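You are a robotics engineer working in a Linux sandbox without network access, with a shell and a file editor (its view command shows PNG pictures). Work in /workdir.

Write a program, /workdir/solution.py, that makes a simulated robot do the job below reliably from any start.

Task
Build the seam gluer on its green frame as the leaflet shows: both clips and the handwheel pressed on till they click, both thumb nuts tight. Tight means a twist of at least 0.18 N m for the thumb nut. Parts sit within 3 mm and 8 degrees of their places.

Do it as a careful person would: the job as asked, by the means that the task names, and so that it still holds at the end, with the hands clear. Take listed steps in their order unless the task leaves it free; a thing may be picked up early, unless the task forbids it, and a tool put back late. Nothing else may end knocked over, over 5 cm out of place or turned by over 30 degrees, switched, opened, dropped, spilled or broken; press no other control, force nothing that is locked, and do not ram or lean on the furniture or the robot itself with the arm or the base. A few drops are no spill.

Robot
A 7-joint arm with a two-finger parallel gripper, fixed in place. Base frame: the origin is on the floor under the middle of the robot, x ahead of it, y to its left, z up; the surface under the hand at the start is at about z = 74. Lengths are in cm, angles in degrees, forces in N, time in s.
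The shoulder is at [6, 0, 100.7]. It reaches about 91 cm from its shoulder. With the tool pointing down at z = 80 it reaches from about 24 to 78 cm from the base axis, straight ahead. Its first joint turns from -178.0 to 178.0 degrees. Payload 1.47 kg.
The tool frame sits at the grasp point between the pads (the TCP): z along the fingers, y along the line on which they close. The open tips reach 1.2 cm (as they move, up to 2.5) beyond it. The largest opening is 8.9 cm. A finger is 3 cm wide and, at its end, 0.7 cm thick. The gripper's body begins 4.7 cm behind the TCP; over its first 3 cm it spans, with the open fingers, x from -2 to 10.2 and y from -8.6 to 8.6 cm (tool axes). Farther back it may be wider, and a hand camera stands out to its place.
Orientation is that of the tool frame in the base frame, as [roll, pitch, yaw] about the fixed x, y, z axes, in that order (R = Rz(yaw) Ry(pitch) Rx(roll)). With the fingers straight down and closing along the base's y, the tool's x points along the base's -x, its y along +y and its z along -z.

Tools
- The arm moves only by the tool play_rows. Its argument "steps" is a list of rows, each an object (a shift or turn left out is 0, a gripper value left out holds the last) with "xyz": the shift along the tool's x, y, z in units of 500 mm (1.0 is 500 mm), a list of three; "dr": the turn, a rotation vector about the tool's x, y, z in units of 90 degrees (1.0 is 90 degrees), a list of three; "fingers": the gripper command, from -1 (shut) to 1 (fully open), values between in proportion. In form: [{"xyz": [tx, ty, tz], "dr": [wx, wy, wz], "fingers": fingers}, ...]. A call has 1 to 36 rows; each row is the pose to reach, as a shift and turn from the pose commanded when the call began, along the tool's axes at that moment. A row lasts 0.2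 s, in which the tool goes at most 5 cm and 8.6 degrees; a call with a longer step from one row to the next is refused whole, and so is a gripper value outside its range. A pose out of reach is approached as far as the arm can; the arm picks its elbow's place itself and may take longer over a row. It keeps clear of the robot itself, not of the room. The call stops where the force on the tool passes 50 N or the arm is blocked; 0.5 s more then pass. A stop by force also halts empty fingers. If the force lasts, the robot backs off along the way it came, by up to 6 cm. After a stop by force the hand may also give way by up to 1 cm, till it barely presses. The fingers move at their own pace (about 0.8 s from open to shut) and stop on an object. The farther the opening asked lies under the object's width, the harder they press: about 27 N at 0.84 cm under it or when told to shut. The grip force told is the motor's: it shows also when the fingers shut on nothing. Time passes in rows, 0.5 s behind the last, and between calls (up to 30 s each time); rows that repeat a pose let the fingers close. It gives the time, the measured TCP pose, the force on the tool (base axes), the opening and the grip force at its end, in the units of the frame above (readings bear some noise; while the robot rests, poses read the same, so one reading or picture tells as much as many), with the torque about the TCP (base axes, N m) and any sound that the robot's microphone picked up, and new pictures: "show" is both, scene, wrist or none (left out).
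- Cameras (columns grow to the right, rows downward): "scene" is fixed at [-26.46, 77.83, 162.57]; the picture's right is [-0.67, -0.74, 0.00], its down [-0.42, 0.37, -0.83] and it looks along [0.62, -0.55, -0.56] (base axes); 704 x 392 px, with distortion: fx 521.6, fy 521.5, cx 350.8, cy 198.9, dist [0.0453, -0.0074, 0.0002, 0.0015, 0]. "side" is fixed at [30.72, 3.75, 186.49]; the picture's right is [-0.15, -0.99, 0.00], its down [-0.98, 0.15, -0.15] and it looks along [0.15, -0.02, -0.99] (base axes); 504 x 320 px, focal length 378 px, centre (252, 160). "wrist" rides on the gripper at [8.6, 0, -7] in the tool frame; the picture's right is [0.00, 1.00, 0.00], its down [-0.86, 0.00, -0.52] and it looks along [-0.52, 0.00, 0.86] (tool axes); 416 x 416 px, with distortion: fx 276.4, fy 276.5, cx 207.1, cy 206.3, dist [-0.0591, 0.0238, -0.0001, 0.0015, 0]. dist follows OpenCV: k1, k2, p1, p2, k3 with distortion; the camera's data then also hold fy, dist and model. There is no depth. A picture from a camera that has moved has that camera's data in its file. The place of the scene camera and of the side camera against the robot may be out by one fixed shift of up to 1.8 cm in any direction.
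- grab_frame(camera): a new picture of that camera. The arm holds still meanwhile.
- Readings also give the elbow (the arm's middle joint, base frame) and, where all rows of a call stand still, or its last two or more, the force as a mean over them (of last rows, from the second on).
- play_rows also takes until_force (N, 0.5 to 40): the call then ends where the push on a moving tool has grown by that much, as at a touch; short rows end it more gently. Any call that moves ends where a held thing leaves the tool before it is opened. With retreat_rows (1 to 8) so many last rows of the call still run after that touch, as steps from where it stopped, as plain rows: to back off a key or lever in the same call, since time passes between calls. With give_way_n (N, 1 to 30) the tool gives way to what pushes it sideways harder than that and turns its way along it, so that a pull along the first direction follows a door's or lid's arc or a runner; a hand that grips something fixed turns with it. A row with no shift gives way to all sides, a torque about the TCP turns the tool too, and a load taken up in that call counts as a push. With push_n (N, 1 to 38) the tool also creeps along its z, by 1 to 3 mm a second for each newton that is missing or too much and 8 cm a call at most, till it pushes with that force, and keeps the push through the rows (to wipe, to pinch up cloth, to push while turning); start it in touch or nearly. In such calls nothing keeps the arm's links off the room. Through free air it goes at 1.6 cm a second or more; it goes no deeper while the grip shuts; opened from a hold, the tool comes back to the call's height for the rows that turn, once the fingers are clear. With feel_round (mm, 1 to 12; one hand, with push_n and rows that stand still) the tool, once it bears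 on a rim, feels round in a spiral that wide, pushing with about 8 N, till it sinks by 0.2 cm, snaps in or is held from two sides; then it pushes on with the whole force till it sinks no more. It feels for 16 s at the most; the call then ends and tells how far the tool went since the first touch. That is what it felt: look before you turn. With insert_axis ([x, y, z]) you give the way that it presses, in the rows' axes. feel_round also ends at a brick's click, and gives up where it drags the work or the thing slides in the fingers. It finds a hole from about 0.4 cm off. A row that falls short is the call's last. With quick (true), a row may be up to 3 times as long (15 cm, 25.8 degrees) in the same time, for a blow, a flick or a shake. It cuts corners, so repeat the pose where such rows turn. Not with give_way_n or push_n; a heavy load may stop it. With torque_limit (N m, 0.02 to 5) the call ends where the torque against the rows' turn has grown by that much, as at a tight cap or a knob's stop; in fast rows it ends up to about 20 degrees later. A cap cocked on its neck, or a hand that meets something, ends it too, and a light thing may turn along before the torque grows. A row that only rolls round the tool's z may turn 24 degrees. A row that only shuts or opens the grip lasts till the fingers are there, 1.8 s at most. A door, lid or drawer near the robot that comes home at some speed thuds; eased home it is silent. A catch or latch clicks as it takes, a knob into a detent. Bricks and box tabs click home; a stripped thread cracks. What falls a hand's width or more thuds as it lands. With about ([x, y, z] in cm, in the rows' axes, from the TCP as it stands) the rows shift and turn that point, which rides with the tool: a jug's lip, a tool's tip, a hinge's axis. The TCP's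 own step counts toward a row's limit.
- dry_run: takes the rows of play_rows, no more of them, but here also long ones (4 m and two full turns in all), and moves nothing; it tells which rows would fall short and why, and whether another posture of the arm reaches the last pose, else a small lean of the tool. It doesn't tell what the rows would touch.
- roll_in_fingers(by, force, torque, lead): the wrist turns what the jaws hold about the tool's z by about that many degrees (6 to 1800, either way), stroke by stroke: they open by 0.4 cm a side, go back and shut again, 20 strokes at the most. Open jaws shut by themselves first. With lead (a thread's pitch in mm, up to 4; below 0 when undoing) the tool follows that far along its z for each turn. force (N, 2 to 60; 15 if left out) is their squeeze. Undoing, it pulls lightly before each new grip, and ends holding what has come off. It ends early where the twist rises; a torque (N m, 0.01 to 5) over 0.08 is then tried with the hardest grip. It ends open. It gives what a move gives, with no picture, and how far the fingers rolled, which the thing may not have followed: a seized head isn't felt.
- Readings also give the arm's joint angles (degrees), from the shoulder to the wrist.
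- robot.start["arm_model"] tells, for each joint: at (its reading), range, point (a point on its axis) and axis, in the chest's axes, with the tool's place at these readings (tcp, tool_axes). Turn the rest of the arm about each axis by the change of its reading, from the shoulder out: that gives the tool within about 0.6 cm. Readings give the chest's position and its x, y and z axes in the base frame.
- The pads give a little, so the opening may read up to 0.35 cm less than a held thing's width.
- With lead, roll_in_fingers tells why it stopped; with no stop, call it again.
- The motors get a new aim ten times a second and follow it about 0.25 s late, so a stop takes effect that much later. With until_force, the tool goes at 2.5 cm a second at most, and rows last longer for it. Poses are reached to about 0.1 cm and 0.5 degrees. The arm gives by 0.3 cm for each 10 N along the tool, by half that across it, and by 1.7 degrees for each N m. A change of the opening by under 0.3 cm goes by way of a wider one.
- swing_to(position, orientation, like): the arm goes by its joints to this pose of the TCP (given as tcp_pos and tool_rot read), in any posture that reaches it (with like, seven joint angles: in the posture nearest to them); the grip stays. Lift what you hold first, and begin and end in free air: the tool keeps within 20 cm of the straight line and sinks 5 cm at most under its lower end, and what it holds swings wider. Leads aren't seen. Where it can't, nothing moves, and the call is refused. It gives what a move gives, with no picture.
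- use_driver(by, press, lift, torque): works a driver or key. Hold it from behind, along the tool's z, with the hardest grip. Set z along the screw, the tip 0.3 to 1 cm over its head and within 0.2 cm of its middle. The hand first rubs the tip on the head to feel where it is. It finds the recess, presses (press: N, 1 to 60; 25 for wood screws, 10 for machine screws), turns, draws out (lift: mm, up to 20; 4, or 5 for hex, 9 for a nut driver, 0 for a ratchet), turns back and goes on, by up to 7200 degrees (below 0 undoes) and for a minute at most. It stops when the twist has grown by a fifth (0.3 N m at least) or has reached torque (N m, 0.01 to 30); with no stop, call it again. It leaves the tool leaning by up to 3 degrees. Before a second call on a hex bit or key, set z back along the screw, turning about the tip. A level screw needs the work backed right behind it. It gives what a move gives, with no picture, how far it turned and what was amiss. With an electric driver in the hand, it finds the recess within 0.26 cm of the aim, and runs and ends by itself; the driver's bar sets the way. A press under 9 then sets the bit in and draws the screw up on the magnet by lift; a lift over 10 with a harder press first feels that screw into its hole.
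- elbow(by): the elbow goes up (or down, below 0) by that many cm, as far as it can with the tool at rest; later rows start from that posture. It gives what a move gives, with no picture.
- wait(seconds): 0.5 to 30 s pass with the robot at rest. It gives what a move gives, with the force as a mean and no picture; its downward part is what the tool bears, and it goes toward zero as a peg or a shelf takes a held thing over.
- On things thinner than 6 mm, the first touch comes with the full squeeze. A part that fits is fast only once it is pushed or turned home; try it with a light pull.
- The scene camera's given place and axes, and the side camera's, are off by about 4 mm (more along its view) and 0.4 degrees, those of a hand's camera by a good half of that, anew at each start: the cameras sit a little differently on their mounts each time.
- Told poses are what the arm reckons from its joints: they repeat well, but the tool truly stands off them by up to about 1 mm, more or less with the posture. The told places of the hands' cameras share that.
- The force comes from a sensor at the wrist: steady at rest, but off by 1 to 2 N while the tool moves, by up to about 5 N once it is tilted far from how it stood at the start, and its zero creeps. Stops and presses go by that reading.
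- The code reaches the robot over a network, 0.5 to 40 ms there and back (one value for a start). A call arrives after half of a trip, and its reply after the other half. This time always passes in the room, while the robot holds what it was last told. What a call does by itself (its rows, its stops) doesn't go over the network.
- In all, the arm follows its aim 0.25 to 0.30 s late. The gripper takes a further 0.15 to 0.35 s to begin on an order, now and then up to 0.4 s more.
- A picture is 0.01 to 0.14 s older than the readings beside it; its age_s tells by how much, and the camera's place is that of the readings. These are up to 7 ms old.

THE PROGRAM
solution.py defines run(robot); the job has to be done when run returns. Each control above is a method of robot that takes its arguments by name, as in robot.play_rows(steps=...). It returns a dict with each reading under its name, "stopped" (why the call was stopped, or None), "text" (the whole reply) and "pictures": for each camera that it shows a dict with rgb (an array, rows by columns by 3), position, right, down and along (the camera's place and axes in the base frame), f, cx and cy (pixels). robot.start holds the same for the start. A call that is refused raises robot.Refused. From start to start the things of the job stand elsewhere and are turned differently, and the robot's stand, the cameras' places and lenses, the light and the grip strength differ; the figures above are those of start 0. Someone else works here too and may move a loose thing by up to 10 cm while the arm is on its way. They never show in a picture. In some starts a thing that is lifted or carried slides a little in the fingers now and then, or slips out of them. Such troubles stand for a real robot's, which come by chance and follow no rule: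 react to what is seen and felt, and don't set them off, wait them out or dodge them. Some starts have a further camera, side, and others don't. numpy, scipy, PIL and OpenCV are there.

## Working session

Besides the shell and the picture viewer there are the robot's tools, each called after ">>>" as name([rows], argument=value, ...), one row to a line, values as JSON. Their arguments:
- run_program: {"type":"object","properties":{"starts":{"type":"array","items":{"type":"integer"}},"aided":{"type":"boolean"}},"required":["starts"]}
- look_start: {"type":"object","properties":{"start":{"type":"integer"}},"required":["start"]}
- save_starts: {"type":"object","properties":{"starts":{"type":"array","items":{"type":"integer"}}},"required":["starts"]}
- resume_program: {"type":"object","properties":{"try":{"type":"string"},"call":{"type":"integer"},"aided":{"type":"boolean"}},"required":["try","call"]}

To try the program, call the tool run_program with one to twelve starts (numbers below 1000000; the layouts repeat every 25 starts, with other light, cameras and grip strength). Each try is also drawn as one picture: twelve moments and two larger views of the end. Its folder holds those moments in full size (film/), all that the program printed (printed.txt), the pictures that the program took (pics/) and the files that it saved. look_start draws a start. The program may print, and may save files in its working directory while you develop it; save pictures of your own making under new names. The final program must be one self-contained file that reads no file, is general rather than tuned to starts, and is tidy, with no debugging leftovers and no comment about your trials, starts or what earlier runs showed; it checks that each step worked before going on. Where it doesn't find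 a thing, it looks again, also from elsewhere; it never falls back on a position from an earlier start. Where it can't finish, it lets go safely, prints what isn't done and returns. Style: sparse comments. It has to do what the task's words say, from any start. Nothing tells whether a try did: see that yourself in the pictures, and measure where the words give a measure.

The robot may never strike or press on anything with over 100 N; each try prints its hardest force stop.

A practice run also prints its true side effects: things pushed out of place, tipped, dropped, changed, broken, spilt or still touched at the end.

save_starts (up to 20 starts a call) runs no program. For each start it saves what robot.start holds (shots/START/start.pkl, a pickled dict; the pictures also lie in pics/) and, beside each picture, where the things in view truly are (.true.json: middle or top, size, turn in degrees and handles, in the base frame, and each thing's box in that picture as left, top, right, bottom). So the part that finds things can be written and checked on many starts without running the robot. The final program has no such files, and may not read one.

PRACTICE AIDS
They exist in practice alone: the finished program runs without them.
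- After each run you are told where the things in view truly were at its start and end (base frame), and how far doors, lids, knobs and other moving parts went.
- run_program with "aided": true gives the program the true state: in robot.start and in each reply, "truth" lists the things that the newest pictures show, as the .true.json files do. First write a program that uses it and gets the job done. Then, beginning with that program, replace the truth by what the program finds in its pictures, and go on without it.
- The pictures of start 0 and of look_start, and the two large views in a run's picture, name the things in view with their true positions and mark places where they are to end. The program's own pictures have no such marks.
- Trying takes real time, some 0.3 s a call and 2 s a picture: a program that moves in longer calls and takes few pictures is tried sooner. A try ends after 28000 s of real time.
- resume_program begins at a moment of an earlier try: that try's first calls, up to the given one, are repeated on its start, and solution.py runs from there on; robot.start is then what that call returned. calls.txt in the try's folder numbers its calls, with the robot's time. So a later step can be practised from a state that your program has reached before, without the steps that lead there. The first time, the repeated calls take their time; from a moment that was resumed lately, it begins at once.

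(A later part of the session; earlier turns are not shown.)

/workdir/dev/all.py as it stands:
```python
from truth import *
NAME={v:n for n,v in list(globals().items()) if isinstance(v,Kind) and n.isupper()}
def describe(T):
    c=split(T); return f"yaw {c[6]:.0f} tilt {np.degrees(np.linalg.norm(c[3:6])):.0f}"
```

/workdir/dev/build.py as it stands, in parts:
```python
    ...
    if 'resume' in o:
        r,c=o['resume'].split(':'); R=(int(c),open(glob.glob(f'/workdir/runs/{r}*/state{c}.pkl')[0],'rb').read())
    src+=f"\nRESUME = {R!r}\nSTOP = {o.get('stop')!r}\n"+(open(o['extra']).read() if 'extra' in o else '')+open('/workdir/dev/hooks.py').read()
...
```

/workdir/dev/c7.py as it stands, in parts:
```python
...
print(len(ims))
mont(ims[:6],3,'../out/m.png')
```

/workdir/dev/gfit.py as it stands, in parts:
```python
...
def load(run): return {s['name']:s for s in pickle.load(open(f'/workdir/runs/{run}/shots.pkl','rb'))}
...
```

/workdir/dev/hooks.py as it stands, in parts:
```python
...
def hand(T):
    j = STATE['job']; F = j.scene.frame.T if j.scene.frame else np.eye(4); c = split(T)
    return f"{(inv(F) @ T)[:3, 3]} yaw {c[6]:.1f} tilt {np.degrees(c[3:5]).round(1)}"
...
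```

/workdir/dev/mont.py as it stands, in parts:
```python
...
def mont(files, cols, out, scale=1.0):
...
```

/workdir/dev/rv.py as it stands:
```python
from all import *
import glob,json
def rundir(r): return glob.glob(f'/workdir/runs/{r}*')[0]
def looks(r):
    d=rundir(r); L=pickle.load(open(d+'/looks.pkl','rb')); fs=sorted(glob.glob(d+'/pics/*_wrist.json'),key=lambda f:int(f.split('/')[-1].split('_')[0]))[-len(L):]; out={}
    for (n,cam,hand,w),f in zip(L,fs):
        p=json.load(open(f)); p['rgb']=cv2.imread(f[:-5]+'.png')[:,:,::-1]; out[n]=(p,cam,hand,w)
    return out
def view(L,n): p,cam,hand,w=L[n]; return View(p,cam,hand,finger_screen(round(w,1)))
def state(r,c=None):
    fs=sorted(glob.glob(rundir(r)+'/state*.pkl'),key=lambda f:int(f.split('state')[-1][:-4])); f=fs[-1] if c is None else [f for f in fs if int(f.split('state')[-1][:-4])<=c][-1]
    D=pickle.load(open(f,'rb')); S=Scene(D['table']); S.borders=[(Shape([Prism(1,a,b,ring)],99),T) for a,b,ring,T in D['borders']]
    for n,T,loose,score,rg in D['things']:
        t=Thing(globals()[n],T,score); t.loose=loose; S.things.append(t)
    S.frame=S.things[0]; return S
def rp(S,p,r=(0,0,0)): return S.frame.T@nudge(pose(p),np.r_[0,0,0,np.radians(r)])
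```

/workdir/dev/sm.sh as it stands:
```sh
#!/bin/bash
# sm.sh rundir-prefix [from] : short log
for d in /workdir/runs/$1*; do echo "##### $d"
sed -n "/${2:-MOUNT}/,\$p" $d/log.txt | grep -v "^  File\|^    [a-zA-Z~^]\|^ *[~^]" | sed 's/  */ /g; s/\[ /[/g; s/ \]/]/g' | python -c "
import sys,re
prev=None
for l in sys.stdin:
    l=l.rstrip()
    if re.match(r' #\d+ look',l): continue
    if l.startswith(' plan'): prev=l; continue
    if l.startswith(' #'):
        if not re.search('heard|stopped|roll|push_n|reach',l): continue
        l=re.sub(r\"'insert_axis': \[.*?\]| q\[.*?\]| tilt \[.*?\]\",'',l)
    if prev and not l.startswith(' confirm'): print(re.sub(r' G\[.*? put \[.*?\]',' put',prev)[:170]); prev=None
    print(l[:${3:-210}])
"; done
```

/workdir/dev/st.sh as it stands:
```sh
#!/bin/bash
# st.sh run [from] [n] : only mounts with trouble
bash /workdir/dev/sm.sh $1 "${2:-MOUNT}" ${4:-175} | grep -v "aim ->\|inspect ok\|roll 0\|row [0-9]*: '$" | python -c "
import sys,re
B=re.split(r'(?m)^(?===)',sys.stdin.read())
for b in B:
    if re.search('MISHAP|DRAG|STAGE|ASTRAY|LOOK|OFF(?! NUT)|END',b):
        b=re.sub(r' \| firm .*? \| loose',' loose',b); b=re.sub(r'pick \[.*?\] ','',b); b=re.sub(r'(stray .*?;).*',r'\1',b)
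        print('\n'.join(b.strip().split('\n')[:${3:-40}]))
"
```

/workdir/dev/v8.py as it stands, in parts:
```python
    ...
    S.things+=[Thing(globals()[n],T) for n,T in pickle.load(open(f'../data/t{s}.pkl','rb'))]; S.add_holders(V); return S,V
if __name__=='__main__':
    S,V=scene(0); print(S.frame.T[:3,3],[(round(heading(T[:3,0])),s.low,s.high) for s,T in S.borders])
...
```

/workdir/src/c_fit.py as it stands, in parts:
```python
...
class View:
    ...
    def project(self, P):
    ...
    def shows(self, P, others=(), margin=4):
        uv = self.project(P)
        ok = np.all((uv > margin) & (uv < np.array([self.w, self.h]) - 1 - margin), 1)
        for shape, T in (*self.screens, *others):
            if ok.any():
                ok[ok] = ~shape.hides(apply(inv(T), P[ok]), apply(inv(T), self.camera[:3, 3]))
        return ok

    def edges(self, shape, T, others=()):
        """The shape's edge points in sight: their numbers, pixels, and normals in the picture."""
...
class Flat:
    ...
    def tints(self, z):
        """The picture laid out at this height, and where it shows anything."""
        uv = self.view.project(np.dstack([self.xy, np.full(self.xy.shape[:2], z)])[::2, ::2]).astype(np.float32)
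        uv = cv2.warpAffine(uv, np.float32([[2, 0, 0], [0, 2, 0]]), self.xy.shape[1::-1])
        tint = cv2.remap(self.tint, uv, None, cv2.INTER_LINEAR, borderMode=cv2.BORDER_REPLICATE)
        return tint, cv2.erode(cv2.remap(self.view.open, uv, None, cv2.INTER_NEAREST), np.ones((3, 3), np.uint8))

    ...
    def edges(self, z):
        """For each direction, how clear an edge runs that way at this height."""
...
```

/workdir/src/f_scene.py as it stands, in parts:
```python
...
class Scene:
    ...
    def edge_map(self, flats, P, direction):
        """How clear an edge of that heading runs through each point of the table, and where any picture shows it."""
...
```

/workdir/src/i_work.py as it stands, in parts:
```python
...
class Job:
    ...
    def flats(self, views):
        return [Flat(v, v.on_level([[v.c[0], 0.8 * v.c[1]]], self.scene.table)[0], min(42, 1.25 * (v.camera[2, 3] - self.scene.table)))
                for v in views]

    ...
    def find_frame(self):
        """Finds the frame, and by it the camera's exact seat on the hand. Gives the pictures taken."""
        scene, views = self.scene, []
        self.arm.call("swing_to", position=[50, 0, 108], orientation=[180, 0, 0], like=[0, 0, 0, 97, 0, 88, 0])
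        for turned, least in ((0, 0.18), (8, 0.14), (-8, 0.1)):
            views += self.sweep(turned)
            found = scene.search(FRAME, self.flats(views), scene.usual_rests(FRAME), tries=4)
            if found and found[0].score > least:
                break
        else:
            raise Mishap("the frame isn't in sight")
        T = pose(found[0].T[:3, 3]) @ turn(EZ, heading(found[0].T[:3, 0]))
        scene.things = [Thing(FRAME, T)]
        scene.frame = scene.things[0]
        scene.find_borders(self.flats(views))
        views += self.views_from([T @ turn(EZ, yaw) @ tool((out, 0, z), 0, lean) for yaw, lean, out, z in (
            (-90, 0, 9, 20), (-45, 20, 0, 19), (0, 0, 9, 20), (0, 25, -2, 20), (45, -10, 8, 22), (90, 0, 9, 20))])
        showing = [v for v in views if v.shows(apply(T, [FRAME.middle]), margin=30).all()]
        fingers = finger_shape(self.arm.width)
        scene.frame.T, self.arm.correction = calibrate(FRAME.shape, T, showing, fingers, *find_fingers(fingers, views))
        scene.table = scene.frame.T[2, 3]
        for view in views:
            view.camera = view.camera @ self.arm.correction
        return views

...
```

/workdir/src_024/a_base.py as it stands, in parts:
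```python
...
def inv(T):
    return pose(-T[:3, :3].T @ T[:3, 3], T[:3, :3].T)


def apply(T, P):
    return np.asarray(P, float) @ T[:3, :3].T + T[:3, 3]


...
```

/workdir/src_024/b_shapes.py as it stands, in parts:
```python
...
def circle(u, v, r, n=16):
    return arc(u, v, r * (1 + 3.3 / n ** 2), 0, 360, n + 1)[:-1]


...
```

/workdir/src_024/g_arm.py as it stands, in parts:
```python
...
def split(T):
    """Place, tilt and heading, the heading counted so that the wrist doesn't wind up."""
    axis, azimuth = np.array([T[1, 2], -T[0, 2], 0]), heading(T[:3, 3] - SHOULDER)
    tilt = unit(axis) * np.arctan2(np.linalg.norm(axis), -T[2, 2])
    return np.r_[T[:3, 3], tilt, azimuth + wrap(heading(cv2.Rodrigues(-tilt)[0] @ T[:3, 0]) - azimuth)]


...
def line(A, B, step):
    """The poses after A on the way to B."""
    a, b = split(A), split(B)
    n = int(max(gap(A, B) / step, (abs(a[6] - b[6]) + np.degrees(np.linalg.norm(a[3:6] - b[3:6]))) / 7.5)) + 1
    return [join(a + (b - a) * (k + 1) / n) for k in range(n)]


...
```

```bash
cd /workdir/dev; grep -n "MOUNT\|MISHAP\|END" ../runs/027_start17/log.txt | cut -c1-150; bash st.sh 027_start17 MOUNT 60 220
```

```text
74:== MOUNT PAN (0, 0, 1.0) after call 51 real 288 robot 112
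95:== MOUNT LOW (0, -7.42, 4.0) after call 65 real 335 robot 155
117:== MOUNT LOW (0, 7.42, 4.0) after call 80 real 384 robot 199
140:== MOUNT STEEL (0, 0, 5.8) after call 96 real 430 robot 241
162:== MOUNT ROD (2.78, 0, 6.6) after call 111 real 463 robot 271
184:== MOUNT TALL (0, -7.42, 5.83) after call 126 real 498 robot 301
206:== MOUNT TALL (0, 7.42, 5.83) after call 141 real 540 robot 342
309:  MISHAP a move fell short (out of reach)
313:  MISHAP a move fell short (out of reach)
317:  MISHAP a move fell short (out of reach)
321:  MISHAP a move fell short (out of reach)
325:  MISHAP a move fell short (out of reach)
331:  MISHAP the tall white bearing isn't where it was
453:  MISHAP the tall white bearing isn't where it was
600:  MISHAP the tall white bearing isn't where it was
639:  MISHAP a move fell short (out of reach)
761:  MISHAP the tall white bearing isn't where it was
801:  MISHAP a move fell short (out of reach)
880:  MISHAP a move fell short (out of reach)
946:END real 3602s robot 2203 cpu 1318
== MOUNT TALL (0, 7.42, 5.83) after call 141 real 540 robot 342
 LOOK FOR TALL
 stray [23.56 -19. 8.04] r[-2.7 0.2 84.9] 0.41 ;
 stray [22.09 -18.43 3.44] r[3. 5.8 79.2] 0.42 ;
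 stray [-8.79 44.82 0.62] r[4.7 9.6 -3.9] 0.37 ;
 stray [20.55 -17.65 2.17] r[-2.7 5.1 54.6] 0.44 ;
 stray [1.82 4.91 9.22] r[81.9 6.8 -5.4] 0.36 ;
 stray [0.89 -5.09 9.1] r[-64.6 66.3 72.] 0.33 ;
 stray [23.86 -16.38 7.84] r[8.3 -4.8 -87.2] 0.48 ;
 plan TALL at [84.25 -25.11 79.33] cost 7.8 yaw -10.1 tilt [-6.7 -23.6] w3.20 put yaw 90.0 tilt [30. -0.] drop 0.0 STAGE
 #234 t607 play 26 -> [20.44 -17.38 15.85] yaw -8.6 F[0.5 -0.4 -1.1] w5.48 out of reach, approached as far as the arm can: row 26 (row 26: joint 1 at its end (1 is at the shoulder); short by 1.0 cm and 2.0 degrees)
 MISHAP a move fell short (out of reach)
 #235 t609 play 4 -> [20.31 -17.13 16.97] yaw -8.5 F[0.5 -0.4 -0.9] w5.48 out of reach, approached as far as the arm can: row 2 (row 2: joint 1 at its end (1 is at the shoulder); short by 0.6 cm and 0.0 degrees)
 plan TALL at [84.25 -25.11 79.33] cost 7.8 yaw -10.1 tilt [-6.7 -23.6] w3.20 put yaw 90.0 tilt [30. -0.] drop 0.0 STAGE
 #236 t610 play 1 -> [20.56 -17.65 15.89] yaw -9.6 F[0.4 -0.4 -0.8] w5.48 out of reach, approached as far as the arm can: row 1 (row 1: joint 1 at its end (1 is at the shoulder); short by 0.4 cm and 0.0 degrees)
 MISHAP a move fell short (out of reach)
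 #237 t611 play 4 -> [20.45 -17.56 18.06] yaw -9.6 F[0.4 0.2 -1.] w5.48 out of reach, approached as far as the arm can: row 3 (row 3: joint 1 at its end (1 is at the shoulder); short by 0.6 cm and 0.0 degrees)
 plan TALL at [84.25 -25.11 79.33] cost 7.8 yaw -10.1 tilt [-6.7 -23.6] w3.20 put yaw 90.0 tilt [30. -0.] drop 0.0 STAGE
 #238 t612 play 1 -> [20.53 -17.66 16.75] yaw -10.2 F[0.5 0. -0.9] w5.48 out of reach, approached as far as the arm can: row 1 (row 1: joint 1 at its end (1 is at the shoulder); short by 1.1 cm and 0.0 degrees)
 MISHAP a move fell short (out of reach)
 #239 t613 play 3 -> [20.37 -17.61 18.17] yaw -10.2 F[0.7 -0.2 -0.9] w5.48 out of reach, approached as far as the arm can: row 2 (row 2: joint 1 at its end (1 is at the shoulder); short by 0.4 cm and 0.0 degrees)
 plan TALL at [84.25 -25.11 79.33] cost 7.8 yaw -10.1 tilt [-6.7 -23.6] w3.20 put yaw 90.0 tilt [30. -0.] drop 0.0 STAGE
 #240 t614 play 1 -> [20.49 -17.73 17.08] yaw -10.2 F[0.6 0.1 -0.8] w5.48 out of reach, approached as far as the arm can: row 1 (row 1: joint 1 at its end (1 is at the shoulder); short by 1.4 cm and 1.0 degrees)
 MISHAP a move fell short (out of reach)
 #241 t615 play 2 -> [20.34 -17.67 18.54] yaw -10.2 F[0.6 -0.2 -1.] w5.48 out of reach, approached as far as the arm can: row 2 (row 2: joint 1 at its end (1 is at the shoulder); short by 0.9 cm and 0.0 degrees)
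 plan TALL at [84.25 -25.11 79.33] cost 7.8 yaw -10.1 tilt [-6.7 -23.6] w3.20 put yaw 90.0 tilt [30. -0.] drop 0.0 STAGE
 #242 t616 play 1 -> [20.47 -17.72 17.4] yaw -10.1 F[0.6 0.1 -0.7] w5.48 out of reach, approached as far as the arm can: row 1 (row 1: joint 1 at its end (1 is at the shoulder); short by 1.9 cm and 1.0 degrees)
 MISHAP a move fell short (out of reach)
 #243 t618 play 2 -> [20.41 -17.62 18.94] yaw -10.1 F[0.9 0.2 -0.8] w5.48 out of reach, approached as far as the arm can: row 2 (row 2: joint 1 at its end (1 is at the shoulder); short by 0.6 cm and 0.0 degrees)
 confirm LOST
 plan TALL at [84.25 -25.11 79.33] cost 7.8 yaw -10.1 tilt [-6.7 -23.6] w3.20 put yaw 90.0 tilt [30. -0.] drop 0.0 STAGE
 MISHAP the tall white bearing isn't where it was
 #246 t620 play 4 -> [20.68 -17.75 15.85] yaw -10.1 F[0.6 0. -1.] w5.48 out of reach, approached as far as the arm can: row 1 (row 1: joint 1 at its end (1 is at the shoulder); short by 0.8 cm and 0.0 degrees)
 LOOK FOR TALL
 stray [22.02 -19.7 5.37] r[0.4 1.4 -84.5] 0.39 ;
 stray [2. 4.61 9.95] r[97.4 5.4 -7.3] 0.47 ;
 stray [21.08 -8.55 5.31] r[89.2 -5.8 5.3] 0.39 ;
 stray [24.22 -16.13 7.6] r[-0.6 -4.5 -80.8] 0.44 ;
 stray [5.52 41.6 0.97] r[69.5 -69.1 -69.4] 0.39 ;
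 stray [20.43 -17.59 2.43] r[-4.8 5.2 54.8] 0.45 ;
 stray [0.95 -5.21 9.47] r[-63.3 65.9 69.6] 0.33 ;
 stray [23.62 -13.55 8.94] r[67.5 70.4 -69.1] 0.44 ;
 stray [-0.69 9.39 5.55] r[1.7 0.7 -78.] 0.32 ;
 confirm LOST
 plan TALL at [63.93 -3.97 83.71] cost 11.8 yaw 92.0 tilt [-37.5 7.3] w3.20 put yaw 90.0 tilt [45. -0.] drop 0.0 STAGE
 MISHAP the tall white bearing isn't where it was
 LOOK FOR TALL
 stray [1.88 31.97 2.74] r[-10.9 87.9 -12.] 0.42 ;
 stray [-2.09 41.65 0.96] r[69.5 68.9 69.1] 0.39 ;
 stray [18.84 0.83 3.87] r[31.6 89.1 -35.6] 0.36 ;
 stray [22.99 -16.65 10.32] r[-70.2 82.2 50.] 0.39 ;
 stray [1.79 5.38 9.59] r[85.3 3.7 -0.5] 0.46 ;
 stray [0.13 5.58 9.11] r[90.8 -2.5 -3.5] 0.37 ;
 stray [18.7 -17.42 3.26] r[8.2 81.5 -39.7] 0.35 ;
 stray [1.9 4.83 9.53] r[97. -0.9 -2.7] 0.41 ;
 stray [21.14 -8.61 4.81] r[91.5 -5. 6.2] 0.48 ;
 stray [23.83 -16.04 9.81] r[90.9 -1.9 -3.1] 0.36 ;
 stray [1.76 4.76 9.29] r[94.5 2.2 -4.] 0.47 ;
 stray [1.9 4.54 9.69] r[95. 5.1 -6.] 0.54 ;
 confirm LOST
```

```bash
cd /workdir/dev; export OMP_NUM_THREADS=1; grep -A24 SURVEY ../runs/027_start17/log.txt | cut -c1-200; cat > /tmp/a.py <<'EOF'
from rv import *
L=looks('027_start17'); S=state('027_start17',141)
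p=np.array([[73.7,22.0,75.9]])
ims=[]
for n in L:
    v=view(L,n)
    if v.shows(p,margin=20)[0] and len(ims)<12:
        im=np.uint8(v.rgb).copy(); uv=v.project(p)[0].astype(int); cv2.circle(im,tuple(map(int,uv)),30,(255,0,0),1); cv2.putText(im,str(n),(5,20),0,0.7,(255,0,0),2); ims.append(im)
mont(ims,4,'../out/m.png')
EOF
PYTHONPATH=. python /tmp/a.py
```

```text
SURVEY frame [61.98 -6.7  74.01] corr [ 0.05  0.13 -0.1 ] [(5, array([12. , 26.6]), 48.4), (-4, array([16.25, 51.1 ]), 104.5), (0, array([ 20.25, -21.4 ]), 21.4), (-90, array([ 45.5, -99. ]), 99.0)] 
     FRAME [61.18 -6.69 80.26] 1.00
     RUBBER [ 61.94 -30.18  77.47] 0.69
     PAN [76.12 -6.92 75.85] 0.71
     PLATE [69.53 30.83 75.42] 0.83
     FEED [52.55 33.25 75.13] 0.79
     CLIP [62.18  7.57 74.72] 0.81
     CLIP [ 80.02 -32.68  74.75] 0.76
     GUIDE [53.94 16.39 74.63] 0.79
     LOW [47.39  8.95 74.98] 0.78
     LOW [61.12 14.5  74.94] 0.74
     NUT [ 44.15 -13.08  74.83] 0.78
     NUT [ 45.73 -21.93  74.84] 0.75
     ROD [ 68.45 -29.11  77.5 ] 0.64
     STEEL [ 54.45 -31.3   77.52] 0.62
     REST [62.47 36.28 74.73] 0.79
     TALL [54.1   7.25 75.92] 0.75
     BLOCK [49.12 17.1  75.05] 0.75
     BLOCK [43.92 42.16 75.08] 0.64
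     WHEEL [ 76.26 -41.36  76.42] 0.63
     RACK [ 61.78 -30.14  75.37] 0.60
     CRADLE [ 76.26 -41.25  74.61] 1.00
== MOUNT PAN (0, 0, 1.0) after call 51 real 288 robot 112
  plan PAN at [76.12 -6.92 75.85] cost 1.9 pick [14.1  -0.35  5.57] yaw 57.7 tilt [11.4 -6.5] w5.80 G[-0.   -0.13  5.53] put [-0.    0.13  6.53] yaw -90.1 tilt [-13.   0.] drop 0.0 direct
   #52 t129 play 4  -> [14.07 -0.28 12.6 ] yaw 57.7 tilt [11.5 -6.3] F[ 0.6  0.3 -0.3] w7.29 q[ 13   2  64 -67] Traceback (most recent call last):
  File "/tmp/a.py", line 1, in <module>
    from rv import *
  File "/workdir/dev/rv.py", line 1, in <module>
    from all import *
  File "/workdir/dev/all.py", line 1, in <module>
    from truth import *
  File "/workdir/dev/truth.py", line 1, in <module>
    from gfit import *
  File "/workdir/dev/gfit.py", line 2, in <module>
    for f in ('a_base','b_shapes','c_fit'): exec(open(f'/workdir/src/{f}.py').read())
                                            ~~~~^^^^^^^^^^^^^^^^^^^^^^^^^^^^^^^^^^^^^
  File "<string>", line 9, in <module>
ModuleNotFoundError: No module named 'cv2'
```

View /workdir/out/m.png

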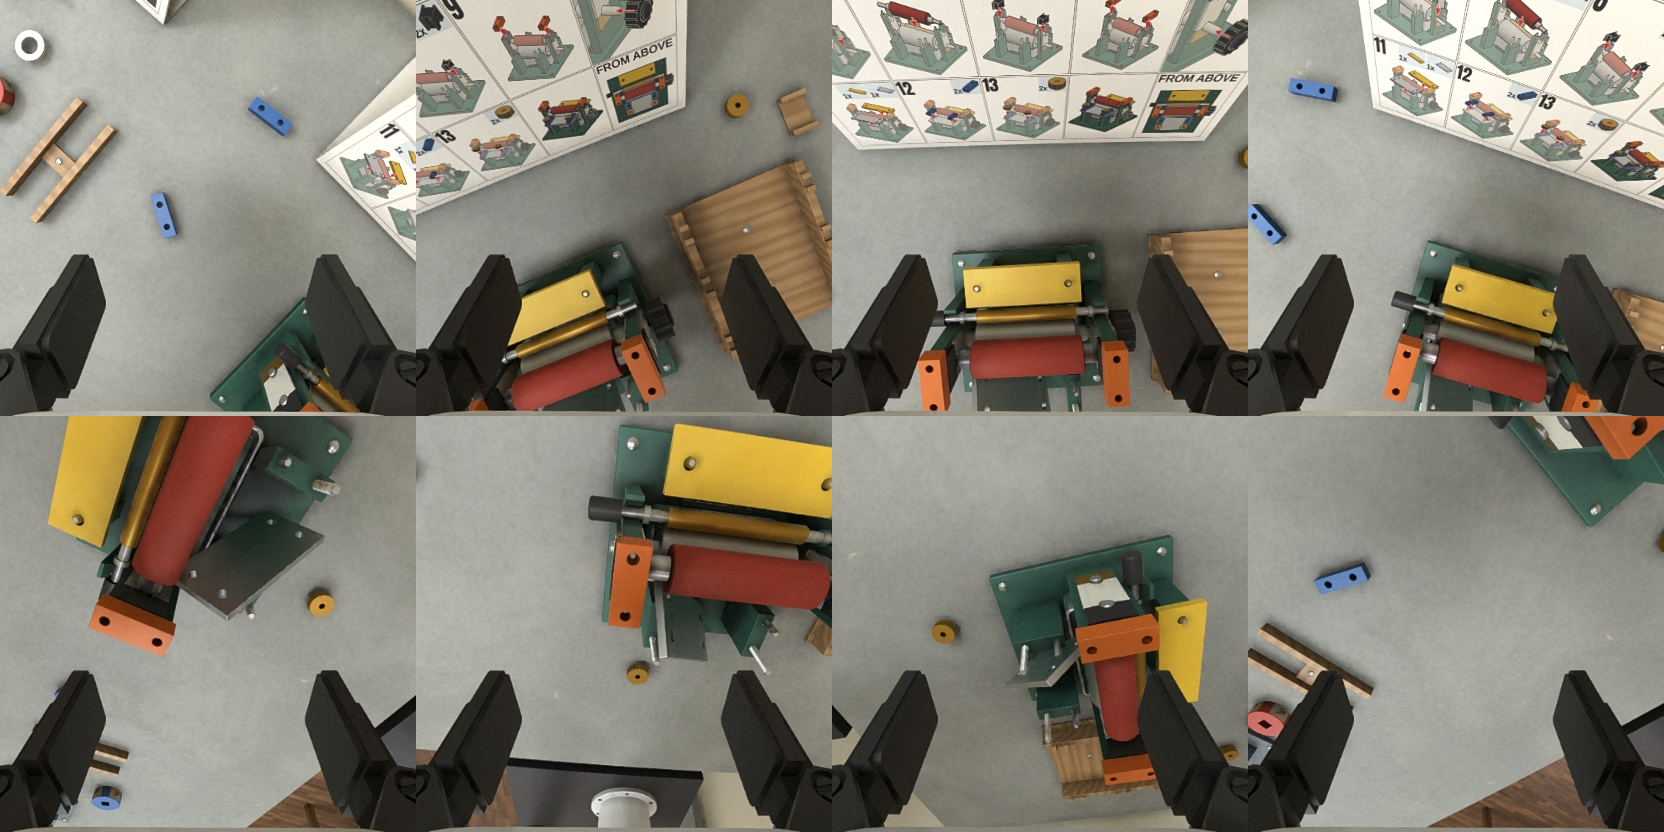

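```bash
cd /workdir/dev; export OMP_NUM_THREADS=1; cp /tmp/a.py a1.py; python a1.py; grep -h SURVEY ../runs/02[2-7]*/log.txt | sed 's/corr.*\] \[(/[(/; s/array//g' | cut -c1-220
```

```text
SURVEY frame [57.   -6.68 73.95] [(-6, ([14. , 52.6]), 105.5), (-6, ([14.25, 50.1 ]), 103.5), (-5, ([15.25, 48.1 ]), 105.0), (-1, ([ 17.5, -18.9]), 23.9), (-4, ([16.5, 45.6]), 102.5), (6, ([21. , 55.1]), 108.0), (-90, ([
SURVEY frame [56.92 -1.89 73.82] [(-6, ([15. , 46.6]), 100.0), (-2, ([ 18.75, -19.9 ]), 22.9), (-90, ([ 45.25, -99.  ]), 99.0)] 
SURVEY frame [57.   -1.66 73.95] [(-6, ([15. , 46.6]), 101.0), (0, ([ 20.25, -21.4 ]), 21.4), (-90, ([ 45.25, -99.  ]), 99.0)] 
SURVEY frame [56.98 -6.73 73.94] [(-6, ([14.75, 50.6 ]), 104.5), (-6, ([15. , 47.6]), 103.0), (0, ([ 20.25, -21.4 ]), 21.4), (-90, ([ 46.25, -99.  ]), 99.0)] 
SURVEY frame [56.98 -6.68 73.95] [(-5, ([15.25, 51.6 ]), 104.5), (-2, ([ 17.5, -18.4]), 24.4), (-5, ([15.5, 49.1]), 102.5), (-4, ([16.5, 46.6]), 103.0), (5, ([20. , 55.1]), 108.0), (-90, ([ 46., -99.]), 99.0)] 
SURVEY frame [56.97 -1.82 74.05] [(-6, ([14.75, 47.1 ]), 101.0), (-2, ([ 18.75, -19.4 ]), 22.9), (-90, ([ 45.25, -99.  ]), 99.0)] 
SURVEY frame [62.09 -6.7  74.12] [(-5, ([16. , 46.6]), 99.5), (0, ([ 20. , -26.4]), 20.9), (-90, ([ 46.25, -99.  ]), 99.0)] 
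SURVEY frame [57.07  3.31 74.08] [(0, ([ 20.25, -21.4 ]), 21.4), (-90, ([ 45.25, -99.  ]), 99.0)] 
SURVEY frame [56.98 -6.68 73.95] [(-5, ([15.25, 50.1 ]), 103.5), (-1, ([ 17.5, -18.9]), 23.9), (-4, ([16.25, 47.6 ]), 104.5), (-3, ([17.25, 45.6 ]), 104.5), (6, ([20. , 55.1]), 108.5), (-90, ([ 45.75, -99.  ]), 99.0)] 
SURVEY frame [56.99  3.3  74.03] [(-3, ([ 15.75, -20.4 ]), 22.4), (-90, ([ 45.5, -99. ]), 99.0)] 
SURVEY frame [56.97 -6.73 73.94] [(-6, ([14.5, 51.6]), 105.5), (-6, ([14.75, 49.6 ]), 105.0), (-6, ([15. , 47.1]), 103.0), (0, ([ 20.25, -21.4 ]), 21.4), (-90, ([ 46., -99.]), 99.0)] 
SURVEY frame [57.05  3.29 74.05] [(0, ([ 20.25, -21.4 ]), 21.4), (-90, ([ 45.25, -99.  ]), 99.0)] 
SURVEY frame [ 57.01 -11.76  74.02] [(-2, ([12. , 57.1]), 113.5), (-6, ([13.5, 56.6]), 110.0), (-6, ([13.75, 54.6 ]), 109.5), (-6, ([14. , 52.1]), 109.5), (-5, ([15.25, 48.1 ]), 109.0), (-3, ([17.25, 45.1 ]), 108.5), (0,
SURVEY frame [ 56.98 -16.73  73.97] [(-3, ([12.25, 57.6 ]), 116.0), (-6, ([14. , 56.6]), 115.5), (-6, ([14.25, 54.1 ]), 115.0), (-5, ([15.5, 50.1]), 115.0), (-5, ([16.25, 40.6 ]), 62.4), (0, ([ 20.25, -21.4 ]), 21.4)] 
SURVEY frame [56.96 -1.68 73.97] [(-6, ([15. , 46.6]), 100.5), (-2, ([ 19.75, -21.9 ]), 20.4), (-2, ([18.75, 40.6 ]), 100.0), (-90, ([ 45.5, -99. ]), 99.0)] 
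SURVEY frame [ 56.98 -16.72  73.96] [(-3, ([12.25, 57.6 ]), 115.5), (-6, ([14.25, 55.1 ]), 114.0), (-5, ([15.75, 48.6 ]), 69.9), (-5, ([16.25, 40.1 ]), 61.4), (0, ([ 20.25, -21.4 ]), 21.4), (-90, ([ 45.25, -99.  ]), 99.0
SURVEY frame [57.01  3.35 73.98] [(0, ([14.75, 58.1 ]), 78.4), (-5, ([15.5, 49.6]), 69.9), (1, ([ 18.5, -19.9]), 22.9), (-4, ([16.5, 46.6]), 69.9), (-6, ([36.5, 43.6]), 113.0), (-5, ([38. , 37.6]), 70.4), (-6, ([38. , 32
SURVEY frame [57.12  8.33 74.  ] [(-3, ([12. , 58.6]), 114.0), (0, ([12. , 59.6]), 113.0), (-5, ([15.5, 49.1]), 69.9), (-4, ([16.5, 47.1]), 69.9), (0, ([ 20.25, -21.4 ]), 21.4), (-2, ([19. , 44.6]), 69.4), (4, ([ 39.25, 
SURVEY frame [61.98 -6.7  74.01] [(5, ([12. , 26.6]), 48.4), (-4, ([16.25, 51.1 ]), 104.5), (0, ([ 20.25, -21.4 ]), 21.4), (-90, ([ 45.5, -99. ]), 99.0)] 
```

View /workdir/out/m.png

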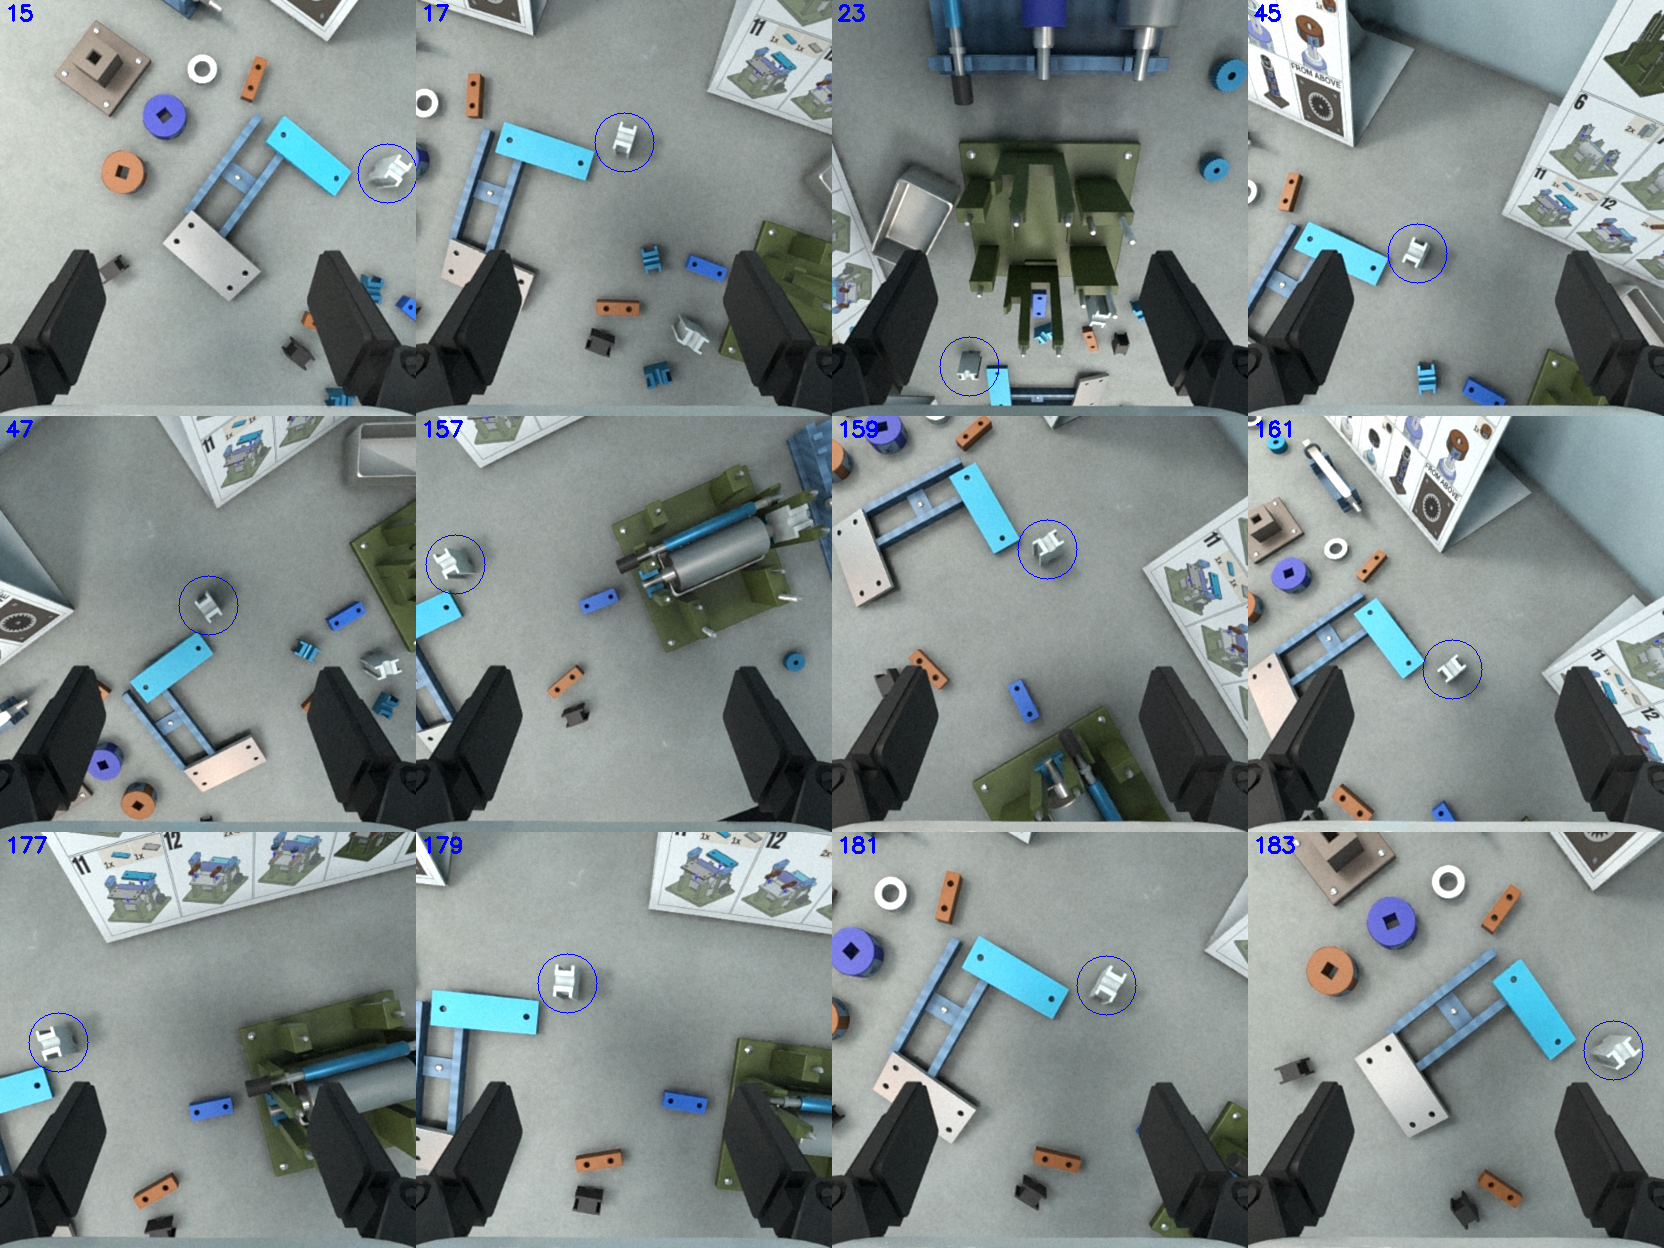

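```bash
cd /workdir/dev; export OMP_NUM_THREADS=1; cat > b1.py <<'EOF'
from rv import *
def survey_views(r):
    L=looks(r); d=rundir(r); c=min(int(f.split('state')[-1][:-4]) for f in glob.glob(d+'/state*.pkl'))
    S=state(r,c); D=pickle.load(open(d+f'/state{c}.pkl','rb')); V=[]
    for n in L:
        if n<=c:
            v=view(L,n); v.camera=v.hand@D['mount']@D['correction']; V.append(v)
    return S,V
if __name__=='__main__':
  ims=[]
  for r in sys.argv[1:]:
    S,V=survey_views(r); J=Job.__new__(Job); J.scene=S; F=J.flats(V)
    depth,side=np.arange(-36,62,0.25),np.arange(-60,90,0.25)
    P=apply(S.frame.T,np.dstack([*np.meshgrid(depth,side,indexing='ij'),np.zeros((len(depth),len(side)))]))
    A=[]
    for v in V:
        uv=v.project(P).astype(np.float32); ok=cv2.remap(v.open,uv,None,cv2.INTER_NEAREST)*(np.linalg.norm(P-v.camera[:3,3],axis=2)<55)*(apply(inv(v.camera),P)[...,2]>5)
        A.append(np.where(ok[...,None]>0,cv2.remap(v.rgb,uv,None,cv2.INTER_LINEAR),np.nan))
    im=np.uint8(np.nan_to_num(np.nanmedian(A,0)))[::-1,::-1,::-1].copy()
    for s,T in S.borders:
        d=s.prisms[0].rings[0][:,0].min()+1; q=apply(inv(S.frame.T)@T,[[d,s.low[1],0],[d,s.high[1],0]])
        cv2.line(im,*[(int((90-y)*4),int((62-x)*4)) for x,y,_ in q],(0,0,255),1)
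    cv2.putText(im,r,(5,20),0,0.6,(0,255,255),2); ims.append(im)
  cv2.imwrite('../out/m.png',np.vstack([np.hstack(ims[i:i+3]) for i in range(0,len(ims),3)]))
EOF
python b1.py 027_start13 027_start14 027_start16 027_start17 026_start12 026_start15 024_start0 024_start6 023_start1 2>&1 | tail -3
```

```text
/workdir/dev/b1.py:19: RuntimeWarning: All-NaN slice encountered
  im=np.uint8(np.nan_to_num(np.nanmedian(A,0)))[::-1,::-1,::-1].copy()
```

View /workdir/out/m.png

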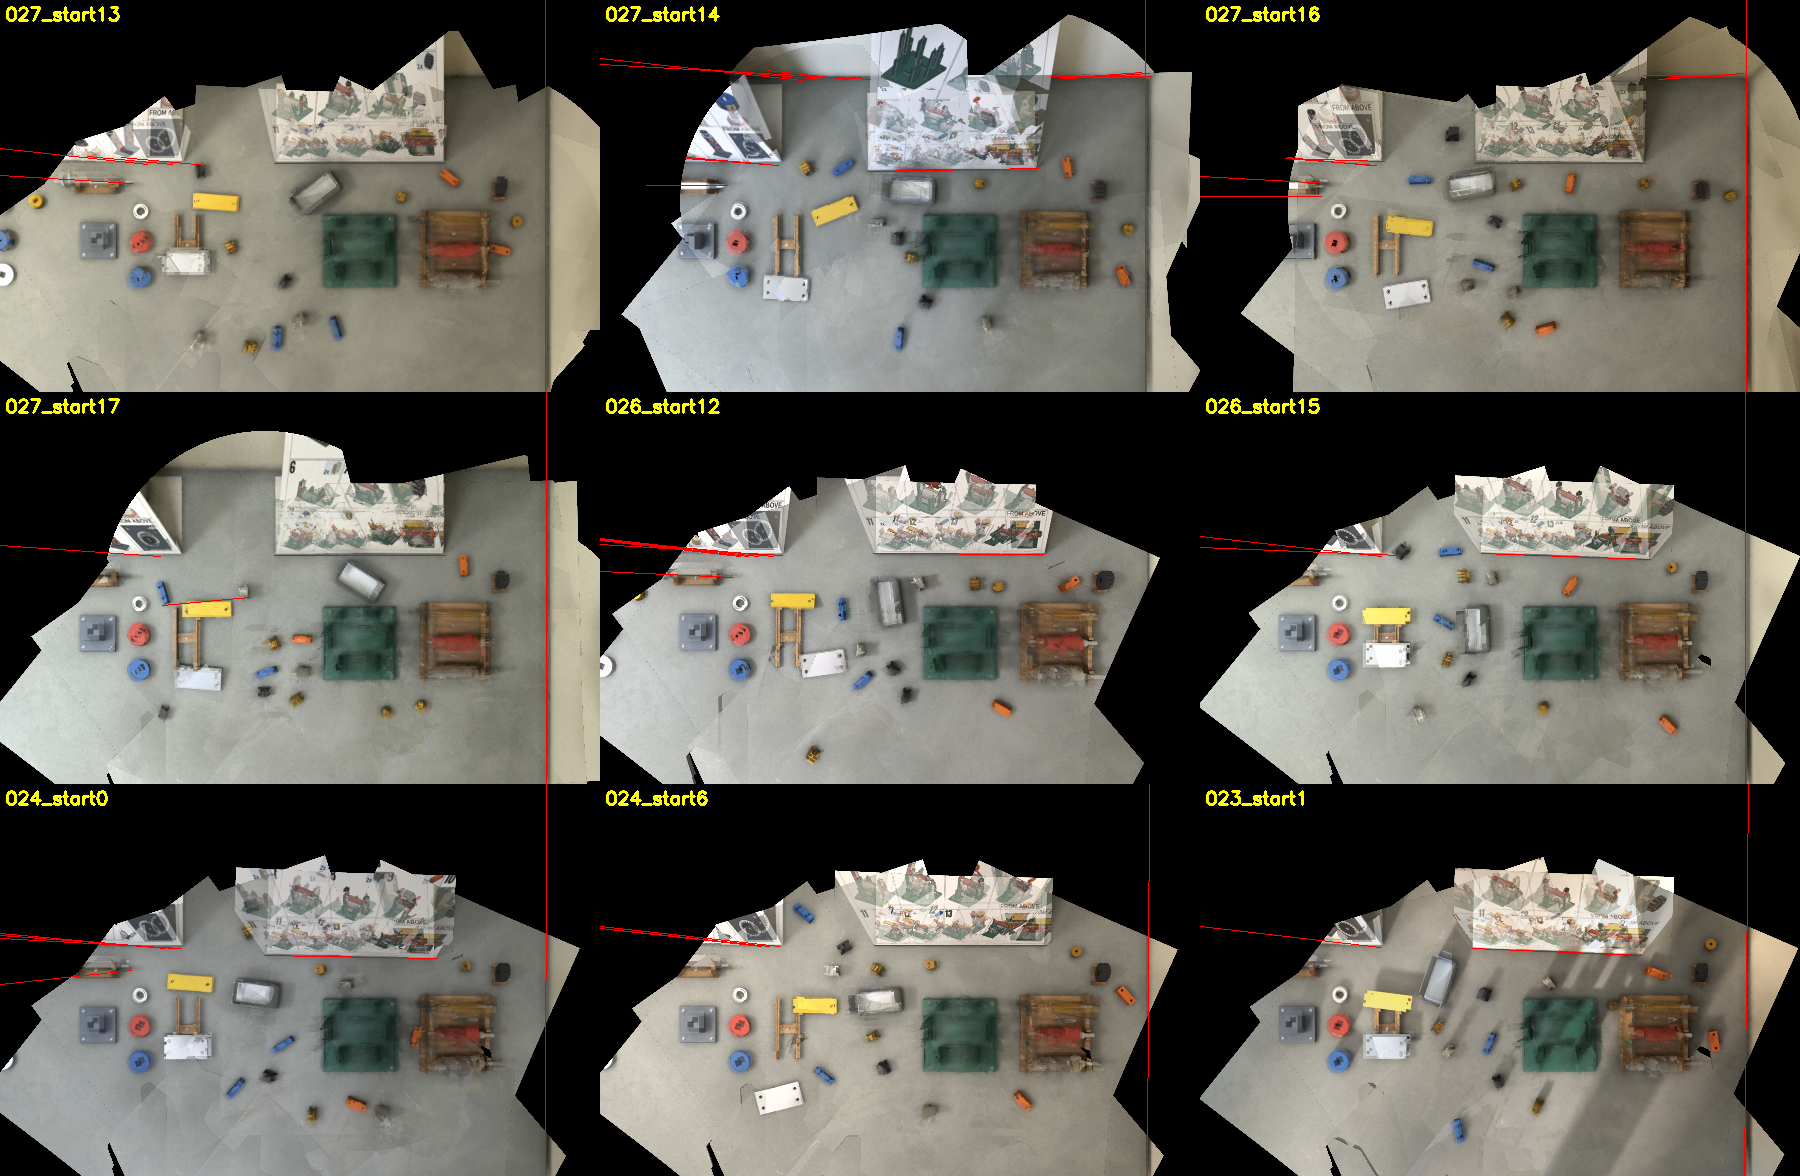

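```bash
cd /workdir/dev; export OMP_NUM_THREADS=1; cat > b2.py <<'EOF'
from b1 import *
ims=[]
for r in sys.argv[1:]:
    S,V=survey_views(r); J=Job.__new__(Job); J.scene=S; F=J.flats(V); S.borders=[]
    depth,side=np.arange(0,50,0.25),np.arange(-60,90,0.25)
    P=apply(S.frame.T,np.dstack([*np.meshgrid(depth,side,indexing='ij'),np.zeros((len(depth),len(side)))]))
    busy,br,seen=0,0,0
    for f in F:
        at=np.float32((P[...,:2]-f.xy[0,0])/f.CELL)[...,::-1].copy(); t,s=f.tints(S.table)
        s=cv2.remap(s,at,None,cv2.INTER_NEAREST); seen=seen+s
        busy=busy+cv2.remap(np.max(f.edges(S.table),0),at,None,cv2.INTER_LINEAR); br=br+s*cv2.remap(t[...,0].copy(),at,None,cv2.INTER_LINEAR)
    n=np.maximum(seen,1); e,_=S.edge_map(F,P,90)
    im=np.hstack([np.uint8(np.clip(a,0,1)*255)[::-1,::-1] for a in (e,2*busy/n,0.5+br/n)])
    cv2.putText(im,r,(5,20),0,0.6,255,2); ims.append(im)
cv2.imwrite('../out/m.png',np.vstack(ims))
EOF
python b2.py 027_start13 027_start14 027_start17 026_start15 024_start0 023_start1 2>&1 | tail -3
```

```text
(no output)
```

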